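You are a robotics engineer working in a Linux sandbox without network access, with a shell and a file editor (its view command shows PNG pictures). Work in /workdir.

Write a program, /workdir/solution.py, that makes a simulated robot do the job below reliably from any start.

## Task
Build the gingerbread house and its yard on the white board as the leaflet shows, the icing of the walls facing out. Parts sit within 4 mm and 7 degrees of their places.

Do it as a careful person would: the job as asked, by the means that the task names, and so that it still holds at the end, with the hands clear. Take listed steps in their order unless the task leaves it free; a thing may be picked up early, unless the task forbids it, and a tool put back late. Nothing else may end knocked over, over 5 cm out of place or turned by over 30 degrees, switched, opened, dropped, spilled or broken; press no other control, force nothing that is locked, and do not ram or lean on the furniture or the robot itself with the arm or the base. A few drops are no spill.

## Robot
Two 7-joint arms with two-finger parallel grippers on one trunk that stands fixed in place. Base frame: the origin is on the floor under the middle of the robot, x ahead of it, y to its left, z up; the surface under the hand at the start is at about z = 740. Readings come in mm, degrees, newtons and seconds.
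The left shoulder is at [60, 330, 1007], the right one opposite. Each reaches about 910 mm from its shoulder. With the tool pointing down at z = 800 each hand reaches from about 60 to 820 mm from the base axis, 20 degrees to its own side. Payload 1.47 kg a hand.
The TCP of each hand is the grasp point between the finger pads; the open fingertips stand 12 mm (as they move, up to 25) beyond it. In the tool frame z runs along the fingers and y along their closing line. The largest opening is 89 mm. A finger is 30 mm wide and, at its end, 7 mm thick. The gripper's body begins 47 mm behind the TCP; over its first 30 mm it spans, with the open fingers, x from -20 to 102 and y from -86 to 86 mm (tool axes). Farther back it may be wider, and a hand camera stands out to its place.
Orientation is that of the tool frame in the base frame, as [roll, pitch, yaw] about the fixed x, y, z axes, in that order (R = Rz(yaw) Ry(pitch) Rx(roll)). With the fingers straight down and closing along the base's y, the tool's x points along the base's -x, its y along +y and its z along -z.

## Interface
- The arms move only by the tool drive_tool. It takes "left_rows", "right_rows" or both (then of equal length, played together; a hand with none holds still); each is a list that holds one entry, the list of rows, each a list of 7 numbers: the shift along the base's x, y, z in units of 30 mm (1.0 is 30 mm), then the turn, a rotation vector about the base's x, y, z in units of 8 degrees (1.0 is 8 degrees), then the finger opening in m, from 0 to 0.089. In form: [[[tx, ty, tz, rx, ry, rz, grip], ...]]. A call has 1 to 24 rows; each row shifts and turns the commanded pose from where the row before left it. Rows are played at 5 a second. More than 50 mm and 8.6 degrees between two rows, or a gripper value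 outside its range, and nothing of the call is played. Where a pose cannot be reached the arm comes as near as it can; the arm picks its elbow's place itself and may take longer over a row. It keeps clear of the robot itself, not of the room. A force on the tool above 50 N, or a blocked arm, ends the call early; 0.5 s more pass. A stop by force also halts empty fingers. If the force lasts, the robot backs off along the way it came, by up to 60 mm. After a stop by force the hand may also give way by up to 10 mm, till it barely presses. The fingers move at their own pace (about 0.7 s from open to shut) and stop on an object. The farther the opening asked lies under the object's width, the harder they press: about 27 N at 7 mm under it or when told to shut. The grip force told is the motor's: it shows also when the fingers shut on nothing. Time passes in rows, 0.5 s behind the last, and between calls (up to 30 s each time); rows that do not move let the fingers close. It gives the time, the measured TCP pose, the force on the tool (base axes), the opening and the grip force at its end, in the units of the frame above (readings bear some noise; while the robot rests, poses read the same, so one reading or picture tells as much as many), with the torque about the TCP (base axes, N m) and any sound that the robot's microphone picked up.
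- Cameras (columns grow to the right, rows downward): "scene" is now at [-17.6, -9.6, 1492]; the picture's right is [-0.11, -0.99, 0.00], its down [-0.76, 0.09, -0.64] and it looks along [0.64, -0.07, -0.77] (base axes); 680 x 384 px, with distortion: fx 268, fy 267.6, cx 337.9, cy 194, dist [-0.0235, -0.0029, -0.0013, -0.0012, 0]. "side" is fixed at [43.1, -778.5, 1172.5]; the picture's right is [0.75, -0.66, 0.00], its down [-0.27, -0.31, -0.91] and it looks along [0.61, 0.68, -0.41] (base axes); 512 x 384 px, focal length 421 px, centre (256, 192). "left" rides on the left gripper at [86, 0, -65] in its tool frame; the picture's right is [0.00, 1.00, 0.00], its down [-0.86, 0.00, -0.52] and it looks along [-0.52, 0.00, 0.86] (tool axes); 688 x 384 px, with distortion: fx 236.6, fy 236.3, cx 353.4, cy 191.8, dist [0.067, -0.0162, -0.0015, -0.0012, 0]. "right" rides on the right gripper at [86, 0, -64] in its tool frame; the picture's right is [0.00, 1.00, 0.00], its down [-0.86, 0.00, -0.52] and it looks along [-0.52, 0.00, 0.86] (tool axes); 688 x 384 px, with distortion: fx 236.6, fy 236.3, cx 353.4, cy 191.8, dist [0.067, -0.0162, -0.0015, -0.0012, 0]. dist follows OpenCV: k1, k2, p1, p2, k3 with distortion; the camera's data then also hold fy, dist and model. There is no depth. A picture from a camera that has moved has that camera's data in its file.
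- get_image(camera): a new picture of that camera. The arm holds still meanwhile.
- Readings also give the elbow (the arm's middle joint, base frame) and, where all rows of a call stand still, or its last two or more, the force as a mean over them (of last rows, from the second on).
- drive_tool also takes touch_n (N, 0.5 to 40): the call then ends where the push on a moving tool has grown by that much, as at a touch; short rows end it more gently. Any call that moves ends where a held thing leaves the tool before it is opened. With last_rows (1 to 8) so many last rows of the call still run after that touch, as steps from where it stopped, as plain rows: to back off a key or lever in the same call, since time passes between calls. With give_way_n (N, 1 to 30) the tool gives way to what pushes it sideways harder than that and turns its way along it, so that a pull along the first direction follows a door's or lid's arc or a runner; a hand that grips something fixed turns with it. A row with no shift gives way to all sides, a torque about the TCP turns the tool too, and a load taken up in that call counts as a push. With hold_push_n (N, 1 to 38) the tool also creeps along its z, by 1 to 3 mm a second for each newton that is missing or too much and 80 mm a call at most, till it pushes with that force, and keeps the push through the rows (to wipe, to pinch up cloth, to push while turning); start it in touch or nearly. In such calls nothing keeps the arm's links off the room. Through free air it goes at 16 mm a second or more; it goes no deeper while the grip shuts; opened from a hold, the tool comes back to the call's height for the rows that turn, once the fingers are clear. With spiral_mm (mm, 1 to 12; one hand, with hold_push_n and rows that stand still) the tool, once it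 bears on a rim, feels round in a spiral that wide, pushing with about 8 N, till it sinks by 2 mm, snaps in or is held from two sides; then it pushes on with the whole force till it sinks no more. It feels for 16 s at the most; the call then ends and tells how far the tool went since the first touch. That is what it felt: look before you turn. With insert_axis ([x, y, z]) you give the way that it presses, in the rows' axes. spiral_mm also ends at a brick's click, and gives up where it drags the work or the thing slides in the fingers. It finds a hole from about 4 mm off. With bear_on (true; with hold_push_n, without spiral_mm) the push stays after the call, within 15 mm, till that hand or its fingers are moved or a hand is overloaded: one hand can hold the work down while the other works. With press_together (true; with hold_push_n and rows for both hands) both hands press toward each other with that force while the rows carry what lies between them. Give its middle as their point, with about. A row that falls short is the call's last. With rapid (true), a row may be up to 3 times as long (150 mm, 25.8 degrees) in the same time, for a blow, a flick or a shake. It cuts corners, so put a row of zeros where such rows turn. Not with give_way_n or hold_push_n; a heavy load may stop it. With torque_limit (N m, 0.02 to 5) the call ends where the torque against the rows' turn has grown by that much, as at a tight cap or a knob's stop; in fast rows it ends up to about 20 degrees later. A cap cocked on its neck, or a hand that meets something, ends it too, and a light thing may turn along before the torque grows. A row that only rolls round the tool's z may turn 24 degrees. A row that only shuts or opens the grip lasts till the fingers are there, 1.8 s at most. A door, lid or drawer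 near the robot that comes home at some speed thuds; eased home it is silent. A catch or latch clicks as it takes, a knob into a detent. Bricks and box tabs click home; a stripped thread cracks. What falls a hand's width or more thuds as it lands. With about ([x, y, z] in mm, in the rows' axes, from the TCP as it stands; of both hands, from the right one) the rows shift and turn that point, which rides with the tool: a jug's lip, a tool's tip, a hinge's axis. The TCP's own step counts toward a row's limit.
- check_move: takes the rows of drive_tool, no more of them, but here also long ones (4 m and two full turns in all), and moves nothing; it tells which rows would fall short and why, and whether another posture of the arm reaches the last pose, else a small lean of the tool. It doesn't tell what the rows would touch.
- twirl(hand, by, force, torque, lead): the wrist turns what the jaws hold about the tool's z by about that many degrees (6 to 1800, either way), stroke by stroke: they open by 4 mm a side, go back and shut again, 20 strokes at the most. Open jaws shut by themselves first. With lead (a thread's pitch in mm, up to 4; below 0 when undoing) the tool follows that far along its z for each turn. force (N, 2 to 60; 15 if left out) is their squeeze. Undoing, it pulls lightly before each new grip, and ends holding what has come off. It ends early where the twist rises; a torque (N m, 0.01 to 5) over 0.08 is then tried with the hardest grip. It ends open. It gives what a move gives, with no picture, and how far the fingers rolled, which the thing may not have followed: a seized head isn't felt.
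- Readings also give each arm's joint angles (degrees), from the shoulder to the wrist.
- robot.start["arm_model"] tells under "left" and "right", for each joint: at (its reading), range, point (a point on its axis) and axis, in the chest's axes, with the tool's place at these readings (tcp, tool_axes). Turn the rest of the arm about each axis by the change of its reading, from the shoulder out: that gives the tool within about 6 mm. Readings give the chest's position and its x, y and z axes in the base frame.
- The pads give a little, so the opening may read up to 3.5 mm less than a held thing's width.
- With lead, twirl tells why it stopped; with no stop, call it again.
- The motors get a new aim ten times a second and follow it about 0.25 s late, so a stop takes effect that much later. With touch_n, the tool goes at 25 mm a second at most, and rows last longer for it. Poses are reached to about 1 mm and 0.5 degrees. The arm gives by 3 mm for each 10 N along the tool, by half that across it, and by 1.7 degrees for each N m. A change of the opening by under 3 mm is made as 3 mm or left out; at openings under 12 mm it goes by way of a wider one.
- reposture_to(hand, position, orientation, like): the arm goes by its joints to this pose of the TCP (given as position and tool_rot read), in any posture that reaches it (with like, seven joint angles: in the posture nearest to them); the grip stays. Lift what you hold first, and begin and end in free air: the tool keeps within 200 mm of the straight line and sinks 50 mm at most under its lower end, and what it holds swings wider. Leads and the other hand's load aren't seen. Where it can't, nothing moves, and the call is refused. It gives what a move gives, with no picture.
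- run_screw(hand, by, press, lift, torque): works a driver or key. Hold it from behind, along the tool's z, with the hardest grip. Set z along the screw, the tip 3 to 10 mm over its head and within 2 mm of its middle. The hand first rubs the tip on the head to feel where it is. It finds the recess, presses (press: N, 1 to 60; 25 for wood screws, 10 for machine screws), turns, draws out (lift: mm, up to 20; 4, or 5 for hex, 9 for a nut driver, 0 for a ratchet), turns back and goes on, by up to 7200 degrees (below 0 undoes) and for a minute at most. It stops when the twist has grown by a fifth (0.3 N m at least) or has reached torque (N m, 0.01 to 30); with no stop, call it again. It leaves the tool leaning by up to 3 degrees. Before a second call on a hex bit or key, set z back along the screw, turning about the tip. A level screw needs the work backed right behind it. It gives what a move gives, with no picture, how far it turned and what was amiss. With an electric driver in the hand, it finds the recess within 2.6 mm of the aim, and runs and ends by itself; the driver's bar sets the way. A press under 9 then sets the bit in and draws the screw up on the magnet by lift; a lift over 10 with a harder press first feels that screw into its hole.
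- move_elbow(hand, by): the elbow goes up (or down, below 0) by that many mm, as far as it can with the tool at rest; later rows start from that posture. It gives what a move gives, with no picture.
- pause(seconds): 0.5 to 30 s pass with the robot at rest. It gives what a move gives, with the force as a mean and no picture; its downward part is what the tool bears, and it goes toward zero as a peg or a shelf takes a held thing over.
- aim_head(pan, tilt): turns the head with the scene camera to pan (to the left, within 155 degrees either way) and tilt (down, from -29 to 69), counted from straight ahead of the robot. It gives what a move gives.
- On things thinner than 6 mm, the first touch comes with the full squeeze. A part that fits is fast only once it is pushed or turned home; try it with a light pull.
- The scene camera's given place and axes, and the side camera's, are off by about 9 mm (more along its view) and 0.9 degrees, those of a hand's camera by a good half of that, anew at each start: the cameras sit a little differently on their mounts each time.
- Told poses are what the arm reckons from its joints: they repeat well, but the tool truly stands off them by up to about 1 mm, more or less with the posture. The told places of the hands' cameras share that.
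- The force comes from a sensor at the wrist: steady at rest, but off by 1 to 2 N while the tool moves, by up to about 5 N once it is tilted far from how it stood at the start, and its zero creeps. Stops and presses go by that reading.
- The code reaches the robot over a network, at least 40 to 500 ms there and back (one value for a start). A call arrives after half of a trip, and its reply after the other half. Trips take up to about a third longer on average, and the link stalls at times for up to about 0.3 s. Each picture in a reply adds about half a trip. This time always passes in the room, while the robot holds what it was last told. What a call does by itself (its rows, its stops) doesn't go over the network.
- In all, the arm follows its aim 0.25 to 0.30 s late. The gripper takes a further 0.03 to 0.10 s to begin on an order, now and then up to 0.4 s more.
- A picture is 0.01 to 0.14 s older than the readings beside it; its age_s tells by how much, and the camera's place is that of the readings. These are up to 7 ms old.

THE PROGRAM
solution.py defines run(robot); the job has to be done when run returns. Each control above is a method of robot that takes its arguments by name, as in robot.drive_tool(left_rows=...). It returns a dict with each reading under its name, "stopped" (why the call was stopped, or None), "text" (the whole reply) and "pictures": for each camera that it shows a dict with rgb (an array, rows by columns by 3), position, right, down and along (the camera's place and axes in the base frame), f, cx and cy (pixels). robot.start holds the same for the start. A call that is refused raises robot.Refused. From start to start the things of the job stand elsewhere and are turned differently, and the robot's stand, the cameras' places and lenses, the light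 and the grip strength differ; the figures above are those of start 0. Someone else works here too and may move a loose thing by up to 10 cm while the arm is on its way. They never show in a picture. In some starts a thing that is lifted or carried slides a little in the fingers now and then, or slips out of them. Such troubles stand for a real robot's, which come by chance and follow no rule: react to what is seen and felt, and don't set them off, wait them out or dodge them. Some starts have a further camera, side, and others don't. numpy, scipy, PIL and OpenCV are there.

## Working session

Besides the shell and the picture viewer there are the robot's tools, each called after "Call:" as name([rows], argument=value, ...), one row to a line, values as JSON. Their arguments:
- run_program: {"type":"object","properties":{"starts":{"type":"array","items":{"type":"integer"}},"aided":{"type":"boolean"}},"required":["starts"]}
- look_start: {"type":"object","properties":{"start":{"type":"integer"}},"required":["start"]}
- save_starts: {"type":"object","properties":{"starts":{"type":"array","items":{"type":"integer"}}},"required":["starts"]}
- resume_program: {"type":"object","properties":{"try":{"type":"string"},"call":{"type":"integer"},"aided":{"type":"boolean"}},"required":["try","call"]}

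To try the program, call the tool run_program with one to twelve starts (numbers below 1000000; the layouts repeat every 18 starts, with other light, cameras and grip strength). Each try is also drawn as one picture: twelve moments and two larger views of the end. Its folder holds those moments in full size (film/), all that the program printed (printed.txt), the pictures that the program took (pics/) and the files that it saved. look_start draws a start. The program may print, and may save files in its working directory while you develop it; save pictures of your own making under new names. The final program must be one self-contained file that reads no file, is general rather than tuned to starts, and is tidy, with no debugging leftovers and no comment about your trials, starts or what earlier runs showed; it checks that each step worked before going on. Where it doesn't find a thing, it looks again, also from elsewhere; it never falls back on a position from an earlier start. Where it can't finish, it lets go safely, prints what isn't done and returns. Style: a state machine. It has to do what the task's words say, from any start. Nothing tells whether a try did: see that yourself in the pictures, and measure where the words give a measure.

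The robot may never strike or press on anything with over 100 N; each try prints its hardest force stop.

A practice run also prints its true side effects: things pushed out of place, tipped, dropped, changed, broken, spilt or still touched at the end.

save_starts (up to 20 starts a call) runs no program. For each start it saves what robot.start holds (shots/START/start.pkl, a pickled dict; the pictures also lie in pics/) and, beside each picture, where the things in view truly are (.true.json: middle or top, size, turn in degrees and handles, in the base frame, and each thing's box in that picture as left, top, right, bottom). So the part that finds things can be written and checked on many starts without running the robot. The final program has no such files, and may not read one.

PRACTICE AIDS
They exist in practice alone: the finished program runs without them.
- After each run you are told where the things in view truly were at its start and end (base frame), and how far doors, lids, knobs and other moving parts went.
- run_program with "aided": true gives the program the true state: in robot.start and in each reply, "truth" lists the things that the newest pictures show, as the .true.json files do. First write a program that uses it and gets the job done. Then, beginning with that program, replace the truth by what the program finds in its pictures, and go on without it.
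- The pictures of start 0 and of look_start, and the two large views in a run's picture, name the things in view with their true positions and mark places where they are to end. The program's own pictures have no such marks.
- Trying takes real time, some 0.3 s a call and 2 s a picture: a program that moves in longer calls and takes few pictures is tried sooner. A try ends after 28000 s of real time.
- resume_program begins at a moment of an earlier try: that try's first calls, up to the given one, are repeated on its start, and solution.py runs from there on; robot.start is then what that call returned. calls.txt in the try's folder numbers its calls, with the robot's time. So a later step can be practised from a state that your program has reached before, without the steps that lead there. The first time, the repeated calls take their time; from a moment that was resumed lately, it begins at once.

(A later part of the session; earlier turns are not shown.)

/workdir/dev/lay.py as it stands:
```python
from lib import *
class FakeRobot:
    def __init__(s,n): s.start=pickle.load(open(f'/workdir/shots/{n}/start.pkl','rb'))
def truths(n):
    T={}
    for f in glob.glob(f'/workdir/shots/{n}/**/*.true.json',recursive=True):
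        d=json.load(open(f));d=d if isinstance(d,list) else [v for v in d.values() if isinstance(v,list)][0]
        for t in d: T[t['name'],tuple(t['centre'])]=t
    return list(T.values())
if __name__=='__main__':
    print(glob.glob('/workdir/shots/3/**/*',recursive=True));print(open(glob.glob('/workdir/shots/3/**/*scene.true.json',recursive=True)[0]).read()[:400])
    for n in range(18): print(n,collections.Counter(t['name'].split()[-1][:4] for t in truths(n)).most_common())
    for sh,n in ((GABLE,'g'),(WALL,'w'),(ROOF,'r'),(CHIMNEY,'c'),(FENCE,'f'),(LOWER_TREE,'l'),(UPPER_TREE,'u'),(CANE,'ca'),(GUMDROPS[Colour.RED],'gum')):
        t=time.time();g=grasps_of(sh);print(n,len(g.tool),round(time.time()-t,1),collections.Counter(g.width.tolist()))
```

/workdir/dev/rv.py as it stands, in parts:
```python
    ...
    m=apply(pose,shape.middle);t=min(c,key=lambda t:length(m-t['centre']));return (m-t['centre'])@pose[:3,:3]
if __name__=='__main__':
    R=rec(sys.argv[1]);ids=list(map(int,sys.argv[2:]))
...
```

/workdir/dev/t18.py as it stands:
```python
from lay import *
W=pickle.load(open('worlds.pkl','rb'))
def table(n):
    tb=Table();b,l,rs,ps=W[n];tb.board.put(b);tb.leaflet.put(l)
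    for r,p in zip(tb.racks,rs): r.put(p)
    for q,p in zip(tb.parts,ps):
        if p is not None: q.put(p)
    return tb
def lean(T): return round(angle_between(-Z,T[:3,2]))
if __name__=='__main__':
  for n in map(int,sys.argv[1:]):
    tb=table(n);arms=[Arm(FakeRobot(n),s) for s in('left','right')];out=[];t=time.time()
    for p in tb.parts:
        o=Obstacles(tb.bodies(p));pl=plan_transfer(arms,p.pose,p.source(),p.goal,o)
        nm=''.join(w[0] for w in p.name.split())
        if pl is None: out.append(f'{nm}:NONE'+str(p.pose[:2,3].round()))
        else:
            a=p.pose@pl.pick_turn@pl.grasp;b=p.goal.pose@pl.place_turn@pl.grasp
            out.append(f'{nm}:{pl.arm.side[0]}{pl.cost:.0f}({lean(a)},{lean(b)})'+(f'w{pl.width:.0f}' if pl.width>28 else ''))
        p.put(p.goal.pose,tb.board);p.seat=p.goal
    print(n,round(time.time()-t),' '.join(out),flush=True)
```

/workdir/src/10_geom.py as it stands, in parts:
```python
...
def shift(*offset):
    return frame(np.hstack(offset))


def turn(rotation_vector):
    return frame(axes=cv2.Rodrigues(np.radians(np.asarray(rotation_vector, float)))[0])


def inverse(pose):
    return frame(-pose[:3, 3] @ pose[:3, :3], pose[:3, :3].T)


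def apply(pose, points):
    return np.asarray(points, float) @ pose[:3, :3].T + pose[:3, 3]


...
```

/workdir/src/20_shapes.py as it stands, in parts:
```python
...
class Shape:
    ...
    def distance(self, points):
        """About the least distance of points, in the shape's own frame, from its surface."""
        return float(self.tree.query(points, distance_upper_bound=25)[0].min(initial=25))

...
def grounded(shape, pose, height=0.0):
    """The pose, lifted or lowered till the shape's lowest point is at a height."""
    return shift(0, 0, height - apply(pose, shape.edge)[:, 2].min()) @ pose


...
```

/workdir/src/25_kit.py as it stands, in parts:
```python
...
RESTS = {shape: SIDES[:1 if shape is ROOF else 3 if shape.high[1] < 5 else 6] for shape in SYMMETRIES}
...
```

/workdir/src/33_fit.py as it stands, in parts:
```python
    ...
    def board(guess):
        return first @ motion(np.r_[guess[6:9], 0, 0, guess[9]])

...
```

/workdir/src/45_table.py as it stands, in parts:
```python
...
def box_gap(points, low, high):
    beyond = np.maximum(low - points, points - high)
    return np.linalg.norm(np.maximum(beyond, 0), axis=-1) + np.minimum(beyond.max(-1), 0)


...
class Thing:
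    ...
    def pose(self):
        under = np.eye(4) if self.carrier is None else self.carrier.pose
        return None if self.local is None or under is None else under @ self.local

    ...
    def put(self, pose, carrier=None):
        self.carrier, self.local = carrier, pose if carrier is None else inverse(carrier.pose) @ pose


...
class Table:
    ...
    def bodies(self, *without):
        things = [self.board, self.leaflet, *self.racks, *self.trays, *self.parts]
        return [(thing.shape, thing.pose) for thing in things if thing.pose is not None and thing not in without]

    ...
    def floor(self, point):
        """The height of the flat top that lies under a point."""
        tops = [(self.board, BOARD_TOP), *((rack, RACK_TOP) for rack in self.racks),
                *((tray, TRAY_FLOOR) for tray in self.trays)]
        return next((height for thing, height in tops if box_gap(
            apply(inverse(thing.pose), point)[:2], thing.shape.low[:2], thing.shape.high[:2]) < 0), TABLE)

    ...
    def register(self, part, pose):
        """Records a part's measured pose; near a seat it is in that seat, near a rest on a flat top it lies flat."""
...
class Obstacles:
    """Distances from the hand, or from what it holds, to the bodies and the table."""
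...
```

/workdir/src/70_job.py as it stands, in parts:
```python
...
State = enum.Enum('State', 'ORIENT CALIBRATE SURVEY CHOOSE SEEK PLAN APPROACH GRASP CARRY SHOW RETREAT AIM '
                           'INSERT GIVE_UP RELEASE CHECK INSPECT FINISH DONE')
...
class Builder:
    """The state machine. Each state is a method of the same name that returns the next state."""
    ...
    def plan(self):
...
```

View /workdir/pics/t.png

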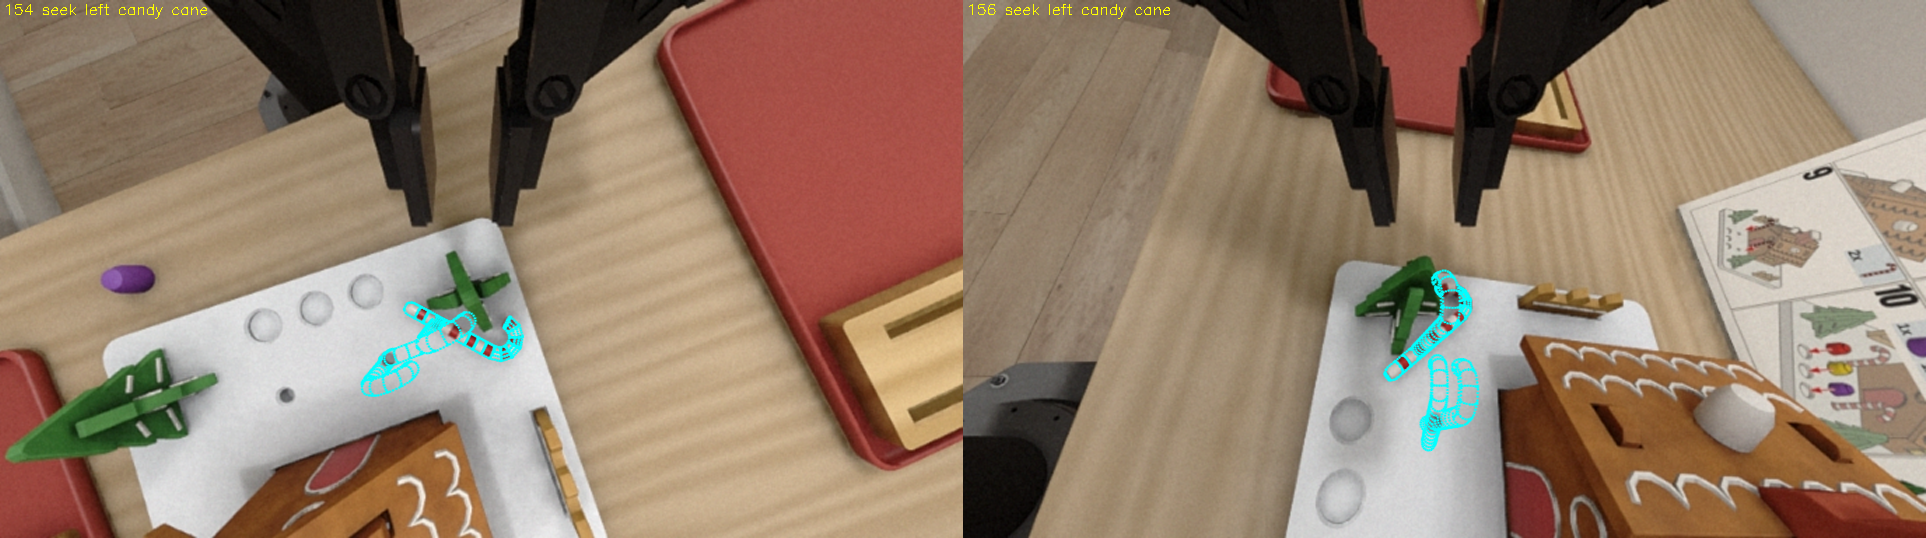

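```bash
cd /workdir/dev; cat > t43.py <<'E'
from t18 import *
from rv import rec
def state(n,k):
    tb=table(n)
    for p in tb.parts[:k]: p.put(p.goal.pose,tb.board);p.seat=p.goal
    return tb
def drop(tb,k,rng):
    p=tb.parts[k];sh=p.shape;o=Obstacles(tb.bodies(p));src=p.middle;goal=apply(p.goal.pose,sh.middle)
    while 1:
        u=rng.choice([0,rng.random(),1,1]);c=src+(goal-src)*u+rng.normal(size=3)*30
        rest=RESTS[sh][rng.integers(1,3) if len(RESTS[sh])==3 else rng.integers(len(RESTS[sh]))]
        P=shift(c)@turn(Z*rng.uniform(0,360))@rest@shift(-sh.middle);P=grounded(sh,P,tb.floor(c))
        pts=apply(inverse(P),o.points.T[o.points[2]>tb.floor(c)+1.5])
        hull=np.array([tb.floor(q) for q in apply(P,sh.edge[::9])])
        if sh.distance(pts)>1.5 and (hull>=tb.floor(c)).mean()>.75 and hull.max()<=tb.floor(c) and not(k>3 and box_gap(apply(inverse(tb.board.pose),c)[:2],np.array([-50,-9]),np.array([50,89]))<0): return P
def solve(n,tb,k):
    b=Builder(FakeRobot(n));b.table=tb;p=b.part=tb.parts[k];out=[]
    for leg in range(5):
        if b.plan() is not State.APPROACH: return False,out
        pl=b.job;a=p.pose@pl.pick_turn@pl.grasp;c=pl.seat.pose@pl.place_turn@pl.grasp
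        out.append(f'{pl.arm.side[0]}{pl.cost:.0f}({lean(a)},{lean(c)})w{pl.width:.0f}'+('' if pl.seat is p.goal else '>'+pl.seat.name[2:6]))
        tb.register(p,pl.seat.pose@pl.place_turn)
        if p.done: return True,out
    return False,out
if __name__=='__main__':
  N=int(sys.argv[1])
  for k in map(int,sys.argv[2:]):
    ok=0
    for i in range(N):
        rng=np.random.default_rng(100*k+i);n=int(rng.integers(18));tb=state(n,k);p=tb.parts[k];P=drop(tb,k,rng);p.seat=None;p.put(P);t=time.time()
        loc=apply(inverse(tb.board.pose),p.middle).round();r,out=solve(n,tb,k);ok+=r
        if not r or os.environ.get('V'): print('  ',i,'L',n,loc,P[2,:3].round(),r,*out,round(time.time()-t),flush=True)
    print(p.name,ok,'/',N,flush=True)
E
(V=1 timeout 560 python t43.py 6 13 0 7 15 > /tmp/a.txt & V=1 timeout 560 python t43.py 6 2 9 11 6 > /tmp/b.txt; wait); cat /tmp/a.txt /tmp/b.txt
```

```text
   0 L 9 [  2. -41.   4.] [ 0. -1.  0.] False 67
   1 L 1 [188.  13.   7.] [ 0. -1.  0.] True r8(0,0)w8>free r20(40,50)w8>rack r3(2,2)w8 22
   2 L 8 [235.  46.   7.] [0. 1. 0.] True l20(40,50)w8 19
   3 L 10 [  4. -66.   4.] [0. 1. 0.] True l12(0,0)w8>free r20(40,50)w8 63
   4 L 17 [ 57. -14.   4.] [ 0. -1.  0.] False 39
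   5 L 10 [-25. -54.   4.] [0. 1. 0.] True l8(0,0)w8>free r20(40,50)w8 57
left candy cane 4 / 6
   0 L 15 [-9. 12.  4.] [ 0. -1.  0.] False 3
   1 L 8 [39.  6.  4.] [ 0. -1.  0.] False 3
   2 L 15 [13.  8.  4.] [0. 1. 0.] False 3
   3 L 14 [ 17. -34.   4.] [0. 1. 0.] True l26(30,60)w76>rack l2(0,0)w7 0
   4 L 13 [-14.  47.   4.] [0. 1. 0.] True l25(30,60)w76>rack l1(0,0)w7 0
   5 L 12 [-12. -14.   4.] [0. 1. 0.] True l25(30,60)w76>rack l1(0,0)w7 0
door gable 3 / 6
   0 L 4 [88. 23.  4.] [ 0. -1.  0.] True r14(30,60)w60>free l3(10,10)w7 12
   0 L 0 [-177.   44.  -14.] [ 0. -1.  0.] True l16(30,60)w80>free r1(0,0)w7 4
   1 L 5 [-78.  42.   4.] [0. 1. 0.] True r9(10,10)w80>free l15(40,50)w80>rack l1(0,0)w7 21
   2 L 3 [-91.  55.   4.] [0. 1. 0.] False 16
   3 L 5 [-76.  37.   4.] [0. 1. 0.] False 56
   4 L 13 [-94.  39.   4.] [0. 1. 0.] True l12(0,0)w80>free l15(40,50)w80>rack l2(0,0)w7 32
   5 L 9 [-73.  61.   4.] [ 0. -1.  0.] True r8(0,0)w80>free l14(40,50)w80>rack l1(0,0)w7 32
left wall 4 / 6
   0 L 10 [247.  22.   6.] [0. 1. 0.] False 20
   1 L 11 [292.  14.   6.] [ 0. -1.  0.] True r22(50,40)w31 18
   2 L 13 [262. -27.   6.] [0. 1. 0.] False 19
   3 L 14 [250.  40.   6.] [0. 1. 0.] True r25(40,50)w31 18
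   4 L 17 [ 10. -48.   4.] [0. 1. 0.] False 19
   5 L 10 [-97. -72.   4.] [ 0. -1.  0.] True l22(50,40)w31 20
left lower tree half 3 / 6
   0 L 8 [252.  21.   6.] [ 0. -1.  0.] True l20(50,40)w31 13
   1 L 3 [ 25. -43.   4.] [0. 1. 0.] False 13
   2 L 6 [305.  57.   6.] [0. 1. 0.] False 16
   3 L 7 [294.  45.   6.] [ 0. -1.  0.] True r30(40,40)w43>free l20(50,40)w31 35
   4 L 16 [317.  59.   6.] [0. 1. 0.] False 19
   5 L 17 [223. 106.   6.] [ 0. -1.  0.] False 13
left upper tree half 2 / 6
   0 L 5 [  76. -191.    4.] [ 0.  0. -1.] True l18(60,30)w27>free r7(40,50)w27 62
   1 L 5 [  74. -198.   -4.] [0. 1. 0.] True l7(30,60)w27 0
   2 L 3 [558. 124.  -1.] [1. 0. 0.] True r7(40,50)w27 0
   3 L 0 [  97. -169.   -4.] [ 0. -1.  0.] True r8(30,60)w27 0
   4 L 3 [242.  -5.  26.] [0. 0. 1.] True r3(30,30)w27 0
   5 L 4 [  45. -183.    4.] [ 0.  0. -1.] True l18(60,30)w27>free l7(40,50)w27 61
chimney 6 / 6
```

```bash
cd /workdir; for d in runs/*; do [ -f $d/log.txt ] && echo -n "${d#runs/}:$(grep -c ' GRASP' $d/log.txt)/$(grep -c 'left the tool' $d/log.txt) "; done; echo; for d in runs/*; do [ -f $d/log.txt ] && awk -v d=${d#runs/} '/ PLAN /{p=$4" "$5" "$6} /^[0-9]+s #/{s=$3} /left the tool/{print d,p,s,$6}' $d/log.txt; done; cat runs/018_start58/printed.txt | head
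```

```text
006_start3:0/0 007_start19:0/0 007_start20:0/0 007_start23:0/0 007_start24:0/1 007_start25:0/0 007_start26:0/0 007_start28:0/1 007_start29:0/0 007_start30:0/0 007_start34:0/0 009_start51:0/0 010_start36:0/0 010_start37:0/0 010_start39:0/0 010_start42:0/0 010_start43:0/0 010_start45:0/0 010_start46:0/0 010_start48:0/0 010_start49:0/0 011_start2:5/0 014_start2:8/2 015_start10:18/1 015_start2:16/0 015_start5:16/0 016_start5:8/0 017_start21:21/0 017_start32:18/0 017_start33:24/0 018_start54:18/0 018_start55:0/0 018_start58:15/2 018_start61:0/0 018_start67:18/0 018_start69:0/0 
007_start24   (right
007_start28   (left
014_start2 left wall  CARRY 16
014_start2 right wall  CARRY 4
015_start10 right roof  CARRY 16
018_start58 right roof  CARRY 11
018_start58 left candy cane AIM 17
Not in place: left candy cane, right candy cane, red gumdrop, yellow gumdrop, purple gumdrop
```

```bash
cd /workdir; ls; wc -l src/*; cat build.sh; cat src/10_geom.py src/20_shapes.py src/25_kit.py src/27_hand.py
```

```text
__pycache__
build.sh
dev
lg
pics
runs
shots
sm
solution.py
src
src_v1
start0
   99 src/10_geom.py
  147 src/20_shapes.py
  128 src/25_kit.py
   68 src/27_hand.py
  151 src/30_view.py
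   77 src/33_fit.py
  114 src/35_search.py
  155 src/40_arm.py
  191 src/45_table.py
   72 src/50_grasps.py
  141 src/55_plan.py
  169 src/60_eyes.py
  429 src/70_job.py
 1941 total
#!/bin/bash
# build.sh [final] | build.sh RUN CALL [trick.py]
cd /workdir; cat src/*.py > solution.py
if [ "$1" != final ]; then cat dev/hooks.py >> solution.py
 if [ -n "$2" ]; then python - "$1" "$2" >> solution.py <<'P'
import pickle,sys,glob
S=pickle.load(open(glob.glob(f'runs/{sys.argv[1]}*/snaps.pkl')[0],'rb'));c=int(sys.argv[2]);s=S[c];s['calls']=c
print(f'_RESUME = pickle.loads({pickle.dumps(s)!r})')
P
 fi
 [ -n "$3" ] && cat $3 >> solution.py
fi
python -m py_compile solution.py && wc -l solution.py
import collections
import copy
import enum
import functools
import itertools

import cv2
import numpy as np
from scipy.ndimage import gaussian_filter1d
from scipy.optimize import least_squares
from scipy.spatial import cKDTree
from scipy.spatial.transform import Rotation

# ------------------------------------------------------------------ poses
# Millimetres, degrees and newtons throughout. A pose is a 4 x 4 matrix.

X, Y, Z = np.eye(3)


def unit(v):
    v = np.asarray(v, float)
    return v / np.maximum(np.linalg.norm(v, axis=-1, keepdims=True), 1e-9)


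def length(v):
    return float(np.linalg.norm(v))


def frame(place=(0, 0, 0), axes=None):
    pose = np.eye(4)
    pose[:3, 3] = place
    if axes is not None:
        pose[:3, :3] = axes
    return pose


def shift(*offset):
    return frame(np.hstack(offset))


def turn(rotation_vector):
    return frame(axes=cv2.Rodrigues(np.radians(np.asarray(rotation_vector, float)))[0])


def inverse(pose):
    return frame(-pose[:3, 3] @ pose[:3, :3], pose[:3, :3].T)


def apply(pose, points):
    return np.asarray(points, float) @ pose[:3, :3].T + pose[:3, 3]


def transposed(poses):
    return np.swapaxes(poses, -1, -2)


def rotation_of(pose):
    return Rotation.from_matrix(pose[:3, :3]).as_rotvec(degrees=True)


def motion(step):
    """The pose for a shift and a rotation vector, given as six numbers."""
    return shift(step[:3]) @ turn(step[3:])


def step_between(a, b):
    """The six numbers that lead from pose a to pose b, in the axes of a."""
    between = inverse(a) @ b
    return np.r_[between[:3, 3], rotation_of(between)]


def apart(a, b):
    """Distance and angle between two poses."""
    step = step_between(a, b)
    return length(step[:3]), length(step[3:])


def angle_between(a, b):
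    return float(np.degrees(np.arccos(np.clip(unit(a) @ unit(b), -1, 1))))


def bearing(v):
    return float(np.degrees(np.arctan2(v[1], v[0])))


def direction(angle):
    return np.array([np.cos(np.radians(angle)), np.sin(np.radians(angle)), 0.0])


def rested(pose, height):
    """The pose set level at a height."""
    return shift(pose[0, 3], pose[1, 3], height) @ turn(Z * bearing(pose[:3, 0]))


def about(pivot, change):
    """A change, given in the frame of a pivot, in the base frame."""
    return pivot @ change @ inverse(pivot)


# ------------------------------------------------------------------ shapes
# A solid is a list of flat faces, a face a list of loops: its outline
# (anticlockwise as seen from outside) and its holes (clockwise).


def loop_normal(loop):
    return unit(np.cross(loop, np.roll(loop, -1, 0)).sum(0))


def bands(*rings):
    """The faces between successive rings of corners."""
    return [[np.array([low[i - 1], low[i], high[i], high[i - 1]])]
            for low, high in zip(rings, rings[1:]) for i in range(len(low))]


def loft(*rings):
    return [[rings[0][::-1]], [rings[-1]]] + bands(*rings)


def level(outline, z):
    return np.c_[np.array(outline, float), np.full(len(outline), float(z))]


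def rectangle(x, y, width, depth):
    return np.array([(1, -1), (1, 1), (-1, 1), (-1, -1)]) * (width / 2, depth / 2) + (x, y)


def circle(x, y, diameter, corners=16):
    return np.array([direction(360 * i / corners)[:2] for i in range(corners)]) * diameter / 2 + (x, y)


def rounded(width, depth, radius):
    return np.array([centre + radius * direction(90 * (quarter - 1) + angle)[:2]
                     for quarter, centre in enumerate(rectangle(0, 0, width - 2 * radius, depth - 2 * radius))
                     for angle in range(0, 91, 30)])


def box(x, y, z):
    outline = rectangle(np.mean(x), np.mean(y), np.ptp(x), np.ptp(y))
    return loft(level(outline, min(z)), level(outline, max(z)))


def plate(right_half, thickness=7.0):
    """An upright plate in the x-z plane, from the right half of its outline."""
    half = np.array(right_half, float)
    outline = np.vstack([half, (half[half[:, 0] > 0] * (-1, 1))[::-1]])
    return loft(*[np.insert(outline, 1, y, axis=1) for y in (thickness / 2, -thickness / 2)])


def moved(faces, pose):
    return [[apply(pose, loop) for loop in face] for face in faces]


def turned(*profile):
    """A round solid from pairs of diameter and height."""
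    return loft(*[level(circle(0, 0, diameter), z) for diameter, z in profile])


class Shape:
    """Solids as samples: along the edges for fitting, over the faces for colour and clearance."""

    def __init__(self, solids, spacing=2.0, bevelled=False):
        self.solids, self.spacing = solids, spacing
        edges, skin, triangles, open_edges = [], [], [], {}
        for colour, faces in solids:
            for face in faces:
                normal = loop_normal(face[0])
                skin += [(point, normal, colour) for point in self._spread(face, normal, 2 * spacing)]
                for loop in face:
                    triangles += [(loop[0], a, b, normal) for a, b in zip(loop[1:], loop[2:])]
                    for a, b in zip(loop, np.roll(loop, -1, 0)):
                        key = tuple((a + b).round(3))
                        if key in open_edges:
                            other_normal, other_colour = open_edges.pop(key)
                            count = max(1, round(length(b - a) / spacing))
                            edges += [(a + (b - a) * (i + 0.5) / count, unit(b - a), normal, other_normal,
                                       colour != other_colour) for i in range(count)]
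                        else:
                            open_edges[key] = normal, colour
        self.edge, self.along, self.normal_a, self.normal_b, painted = map(np.array, zip(*edges))
        self.skin, self.skin_normal, self.skin_colour = map(np.array, zip(*skin))
        self.triangles = np.array(triangles)
        bend = (self.normal_a * self.normal_b).sum(1)
        self.crease = painted | (bend < 0.8)
        if bevelled:
            self.crease &= (bend < 0.5) | (np.maximum(self.normal_a, self.normal_b)[:, 2] < 0.99)
        self.cloud = np.vstack([self.skin, self.edge[self.crease][::2]])
        self.low, self.high = self.triangles[:, :3].min((0, 1)), self.triangles[:, :3].max((0, 1))
        self.middle = (self.low + self.high) / 2
        self.radius = length(self.high - self.low) / 2

    @staticmethod
    def _spread(face, normal, spacing):
        across = unit(face[0][1] - face[0][0])
        axes = np.array([across, np.cross(normal, across)])
        flat = [((loop - face[0][0]) @ axes.T).astype(np.float32) for loop in face]
        lines = []
        for low, high in zip(flat[0].min(0), flat[0].max(0)):
            count = max(1, round(float(high - low) / spacing))
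            lines.append(low + (high - low) * (np.arange(count) + 0.5) / count)
        return [face[0][0] + np.array(spot) @ axes for spot in itertools.product(*lines)
                if sum(cv2.pointPolygonTest(loop, spot, False) > 0 for loop in flat) == 1]

    def tree(self):
        return cKDTree(self.cloud)

    def distance(self, points):
        """About the least distance of points, in the shape's own frame, from its surface."""
        return float(self.tree.query(points, distance_upper_bound=25)[0].min(initial=25))

    def hides(self, eye, points):
        """Which points lie behind this shape as seen from the eye, all in the shape's own frame."""
        hidden = np.zeros(len(points), bool)
        rays = points - eye
        near = np.linalg.norm(np.cross(unit(rays), self.middle - eye), axis=1) < self.radius
        if near.any():
            front = self.triangles[((eye - self.triangles[:, 0]) * self.triangles[:, 3]).sum(1) > 0]
            a, b, c = (front[:, i] - eye for i in range(3))
            normal, rays = front[:, 3], rays[near]
            winding = np.sign((np.cross(b - a, c - a) * normal).sum(1))
            inside = (rays - 0.8 * unit(rays)) @ normal.T < (a * normal).sum(1)
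            for u, v in ((a, b), (b, c), (c, a)):
                inside &= rays @ (np.cross(u, v).T * winding) <= 0
            hidden[near] = inside @ winding > 0
        return hidden


def assembly(*bodies):
    return Shape([(colour, moved(faces, pose)) for shape, pose in bodies for colour, faces in shape.solids], 4.0)


def pinched(shape, local, ratio):
    """A shape as it looks between the jaws, which press it thinner; local is its pose in the tool frame."""
    squeeze = inverse(local) @ np.diag([1, ratio, 1, 1]) @ local
    return Shape([(colour, moved(faces, squeeze)) for colour, faces in shape.solids], shape.spacing)


def grounded(shape, pose, height=0.0):
    """The pose, lifted or lowered till the shape's lowest point is at a height."""
    return shift(0, 0, height - apply(pose, shape.edge)[:, 2].min()) @ pose


class Colour(enum.IntEnum):
    BISCUIT, PALE, GREEN, WHITE, STRIPED, BRICK, RED, YELLOW, PURPLE, TRAY, OTHER = range(11)


# ------------------------------------------------------------------ the kit
# A part's frame: origin under its middle, x along its width, z up, icing towards -y.
# The board's frame: origin in the middle of its top, x to the right, y to the back.

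TABLE = 740.0
BOARD_THICKNESS = 18.0
BOARD_TOP = TABLE + BOARD_THICKNESS
SLOT_DEPTH = 11.0
DIMPLE_DEPTH = 3.5
PITCH = 35.0
APEX = 107.0
TAB_FROM_RIDGE = 33.0
HOUSE_Y = 40.0


def board_faces():
    bevel, top, faces = 1.2, [level(rounded(246, 226, 12), 0)], []

    def recess(outline, grow, depth=SLOT_DEPTH):
        rings = [level(outline(grow), 0), level(outline(0), -1.7), level(outline(0), -depth)]
        faces.extend(bands(*rings))
        return rings[0]

    holes = [lambda g: rectangle(0, HOUSE_Y, 101 + g, 98 + g)]
    for side in (-1, 1):
        holes += [lambda g, s=side: rectangle(109 * s, HOUSE_Y, 7.8 + g, 61 + g),
                  lambda g, s=side: rectangle(92 * s, -72, 25 + g, 7.8 + g),
                  lambda g, s=side: circle(32 * s, -48, 8.25 + g, 12)]
    top += [recess(hole, 2 * bevel)[::-1] for hole in holes]
    top += [recess(lambda g: circle(x, -92, 19.6 + g), 2 * bevel, DIMPLE_DEPTH)[::-1] for x in (-32, 0, 32)]
    island = recess(lambda g: rectangle(0, HOUSE_Y, 84.8 + g, 82 + g)[::-1], -2 * bevel)
    foot = level(rounded(246, 226, 12), -BOARD_THICKNESS)
    return faces + [top, [island[::-1]], [foot[::-1]]] + bands(foot, top[0])


def gable_faces():
    down, out = direction(-PITCH)[:2], direction(90 - PITCH)[:2]
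    tab = [np.array([0, APEX]) + down * (TAB_FROM_RIDGE + along) + out * up
           for along, up in ((7.3, 0), (7.3, 9), (5.3, 11), (-5.3, 11), (-7.3, 9), (-7.3, 0))]
    return plate([(48, 0), (50, 2), (50, 72), *tab, (0, APEX)])


def roof_faces():
    """Lying flat: origin under the knob, x towards the eave, y along the ridge."""
    loops = [rectangle(5.5, 0, 77, 124)] + [rectangle(0, y, 16.5, 9)[::-1] for y in (-45, 45)]
    low, high = [level(loop, 0) for loop in loops], [level(loop, 7) for loop in loops]
    return [high, [loop[::-1] for loop in low]] + [face for pair in zip(low, high) for face in bands(*pair)]


def cane_solids():
    """The shaft stands on the origin and the hook points along x."""
    spine = [shift(0, 0, 58.5 - 5.6 * i) for i in range(10, 0, -1)]
    spine += [shift(10, 0, 58.5) @ turn(Y * angle) @ shift(-10, 0, 0) for angle in range(0, 181, 30)]
    foot, *rings = [level(circle(0, 0, 4.5, 10), 0)] + [apply(pose, level(circle(0, 0, 7.8, 10), 0)) for pose in spine]
    stripes = [bands(*pair) for pair in zip(rings, rings[1:])]
    return [(Colour.WHITE, [[foot[::-1]]] + bands(foot, rings[0]) + sum(stripes[::2], [])),
            (Colour.TRAY, [[rings[-1]]] + sum(stripes[1::2], []))]


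BOARD = Shape([(Colour.WHITE, board_faces())], 3.0, bevelled=True)
GABLE = Shape([(Colour.BISCUIT, gable_faces())])
WALL = Shape([(Colour.BISCUIT, plate([(38, 0), (40, 2), (40, 68)]))])
ROOF = Shape([(Colour.BISCUIT, roof_faces()), (Colour.WHITE, turned((17, 7), (17, 20), (13, 26)))])
CHIMNEY = Shape([(Colour.BRICK, plate([(0, 9.7), (14, 0), (17, 0), (17, 12), (12, 17.5), (12, 41)], 24)),
                 (Colour.WHITE, box((-13.5, 13.5), (-13.5, 13.5), (41, 45)))], 1.5)
FENCE = Shape([(Colour.PALE, plate([(28.5, 0), (30, 1.5), (30, 34), (24, 41), (18, 34), (18, 27), (6, 27),
                                       (6, 34), (0, 41)]))], 1.5)
LOWER_TREE = Shape([(Colour.GREEN, plate([(10.5, 0), (12, 1.5), (12, 12.5), (27, 12.5), (18.3, 29.7), (21.7, 29.7),
                                          (13, 46.7), (15.5, 46.7), (7.5, 64), (4.2, 64), (4.2, 35.3)]))], 1.5)
UPPER_TREE = Shape([(Colour.GREEN, plate([(4.15, 23), (4.15, 2), (6.15, 0), (27, 0), (18.2, 17.2), (21.7, 17.2),
                                          (13, 34.5), (15.5, 34.5), (2, 68)]))], 1.5)
CANE = Shape(cane_solids(), 1.5)
CANE_LEAN = turn(Y * 2)
GUMDROPS = {colour: Shape([(colour, turned((17.6, 0), (17.6, 11), (11.6, 18)))], 1.5)
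            for colour in (Colour.RED, Colour.YELLOW, Colour.PURPLE)}
# The turns after which a part is as it was.
SYMMETRIES = {shape: np.array([turn(Z * angle) for angle in np.arange(0, 360, step)])
              for step, shapes in ((360, (GABLE, WALL, ROOF, CANE)), (180, (FENCE, LOWER_TREE, UPPER_TREE, CHIMNEY)),
                                   (22.5, GUMDROPS.values())) for shape in shapes}
# The turns that lay a part onto each side that it can rest on, the upright one first.
SIDES = [turn(tip) for tip in (0 * X, 90 * X, -90 * X, 180 * X, 90 * Y, -90 * Y)]
# How much a part can shift along and turn about its axes in its seat.
PLAY = {**{shape: (0.2, 0.2, 0.1, 0.5, 0.1, 0.5) for shape in SYMMETRIES}, CANE: (0.2, 0.2, 0.2, 1, 2, 2),
        **{shape: (0.7, 0.7, 0.3, 0.3, 0.3, 0.1) for shape in GUMDROPS.values()}}
RESTS = {shape: SIDES[:1 if shape is ROOF else 3 if shape.high[1] < 5 else 6] for shape in SYMMETRIES}


def rack(width, depth, standing):
    """A rack with its origin in the middle of its top, from the parts that stand in it."""
    holes = [circle(*pose[:2, 3], 9.6, 12) if shape is CANE else
             rectangle(*pose[:2, 3], np.ptp(shape.edge[shape.edge[:, 2] < 11, 0]) + 1.6, 8.6) for shape, pose in standing]
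    outline = rectangle(0, 0, width, depth)
    faces = [[level(outline, 0)] + [level(hole[::-1], 0) for hole in holes], [level(outline[::-1], -16)]]
    faces += [face for loop in [outline] + [hole[::-1] for hole in holes] for face in bands(level(loop, -16), level(loop, 0))]
    return Shape([(Colour.PALE, faces)], 3.0)


HOUSE_PARTS = [(GABLE, shift(x, 24, -12)) for x in (62, -62)] + [(WALL, shift(x, -24, -12)) for x in (-62, 62)]
YARD_PARTS = [(shape, shift(x, y, -12)) for shape, y in ((FENCE, -45), (LOWER_TREE, 0), (UPPER_TREE, 45))
              for x in (-40, 40)] + [(CANE, shift(x, 20, -16) @ turn(Z * 90) @ CANE_LEAN) for x in (-108, 108)]
HOUSE_RACK, YARD_RACK = rack(249, 78, HOUSE_PARTS), rack(249, 129, YARD_PARTS)
RACKED = {HOUSE_RACK: HOUSE_PARTS, YARD_RACK: YARD_PARTS}
RACK_TOP = TABLE + 21
TRAY_FLOOR = TABLE + 5
TRAY_SPANS = {HOUSE_RACK: (-242, 54), YARD_RACK: (-177, 78)}


def both(name, shape, x, y, z, entry, left=0, right=0):
    return [(f'{side} {name}', shape, shift(x * sign, y, z) @ turn(Z * yaw), entry)
            for side, sign, yaw in (('left', -1, left), ('right', 1, right))]


# The leaflet's steps: each part's name and shape, its place on the board, and how far it slides in.
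STEPS = [('door gable', GABLE, shift(0, HOUSE_Y - 45, -SLOT_DEPTH), 12),
         ('window gable', GABLE, shift(0, HOUSE_Y + 45, -SLOT_DEPTH) @ turn(Z * 180), 12),
         *both('wall', WALL, 46.5, HOUSE_Y, -SLOT_DEPTH, 76, -90, 90),
         *[(name, shape, place @ turn(Y * PITCH) @ shift(TAB_FROM_RIDGE, 0, 0), entry)
           for name, shape, place, entry in both('roof', ROOF, 0, HOUSE_Y, APEX - SLOT_DEPTH, 11, 180)],
         ('chimney', CHIMNEY, shift(0, HOUSE_Y, 105.8 - SLOT_DEPTH), 8),
         *both('fence', FENCE, 109, HOUSE_Y, -SLOT_DEPTH, 12, -90, 90),
         *both('lower tree half', LOWER_TREE, 92, -72, -SLOT_DEPTH, 12),
         *both('upper tree half', UPPER_TREE, 92, -72, 1, 52, 90, 90),
         *[(name, shape, place @ CANE_LEAN, entry) for name, shape, place, entry in both('candy cane', CANE, 32, -48, -12, 12, 180)],
         *[(f'{colour.name.lower()} gumdrop', shape, shift(x, -92, -DIMPLE_DEPTH), 4)
           for x, (colour, shape) in zip((-32, 0, 32), GUMDROPS.items())]]
LEAFLET = Shape([(Colour.WHITE, moved(box((-210, 210), (0, 2), (0, 297)), shift(0, 0, 4) @ turn(X * -30)))], 6.0)


# ------------------------------------------------------------------ the hand

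PAD_HALF_WIDTH = 15.5


def fingertip(opening):
    """How far the fingertips stand beyond the TCP."""
    return np.sqrt(55 ** 2 - (opening / 2 - 8.6) ** 2) - 30


@functools.lru_cache(None)
def hand_sections(opening):
    """The hand in the tool frame as convex outlines in y and z, each with its span in x."""
    inner, tip = opening / 2, fingertip(opening)
    pivot, joint = np.array([35, -91]), np.array([inner + 26.4, tip - 61])
    link = unit(joint - pivot)
    knuckle = pivot + 46 * link + 27 * np.array([link[1], -link[0]])
    finger = [((-PAD_HALF_WIDTH, PAD_HALF_WIDTH), rectangle(inner + 3.5, tip - 19.5, 7, 39)),
              ((-10, 10), rectangle(inner + 10.5, tip - 25.5, 7, 33)),
              ((-8, 8), [(inner + 15, tip - 42), joint + (6, 1), joint - (0, 8), (inner + 4, tip - 50)]),
              ((-8, 8), [joint + (4, 3), joint - (4, 0), knuckle + 2 * link, knuckle - 2 * link, pivot + (8, -6)]),
              ((-15, 15), [(inner + 4, tip - 45), (inner + 11, tip - 40), (inner + 17, tip - 47), (27, -78), (13, -78)])]
    body = [((-27, 27), rectangle(0, -85, 110, 76)), ((-45, 45), rectangle(0, -190, 100, 140)),
            ((70, 110), rectangle(0, -73, 50, 50)), ((27, 80), rectangle(0, -105, 50, 40)),
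            ((-60, -27), rectangle(0, -99, 60, 42))]
    sections = [(span, np.array(outline, float) * (side, 1)) for span, outline in finger for side in (-1, 1)] + body
    return [(span, cv2.convexHull(np.float32(outline))[:, 0].astype(float)) for span, outline in sections]


def extruded(sections, spacing):
    return Shape([(Colour.OTHER, loft(*[np.insert(outline, 0, x, axis=1) for x in span]))
                  for span, outline in sections], spacing)


def pads_shape(opening):
    return extruded(hand_sections(opening)[:2], 1.0)


@functools.lru_cache(None)
def finger_shape(opening):
    return extruded(hand_sections(opening)[:10], 8.0)


@functools.lru_cache(None)
def hand_corners(opening):
    return np.vstack([np.insert(outline, 0, x, axis=1) for span, outline in hand_sections(opening) for x in span])


@functools.lru_cache(None)
def hand_planes(opening):
    """For each section of the hand its span, and the outward normals and offsets of its sides."""
    normals = [unit(np.roll(outline, -1, 0) - outline)[:, ::-1] * (1, -1) for _, outline in hand_sections(opening)]
    return [(span, sides, (outline * sides).sum(1)[:, None]) for (span, outline), sides in zip(hand_sections(opening), normals)]


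def hand_gap(opening, points):
    """About the least distance from the hand to points in the tool frame; below zero inside it."""
    least, x, yz = np.inf, points[:, 0].copy(), points[:, 1:].T.copy()
    for (low, high), sides, offsets in hand_planes(round(opening)):
        across = np.maximum(low - x, x - high)
        inside = (sides @ yz - offsets).max(0)
        gaps = np.maximum(across, inside)
        near = gaps < least
        gaps = np.where(np.minimum(across[near], inside[near]) > 0, np.hypot(across[near], inside[near]), gaps[near])
        least = min(least, gaps.min(initial=np.inf))
    return least
```

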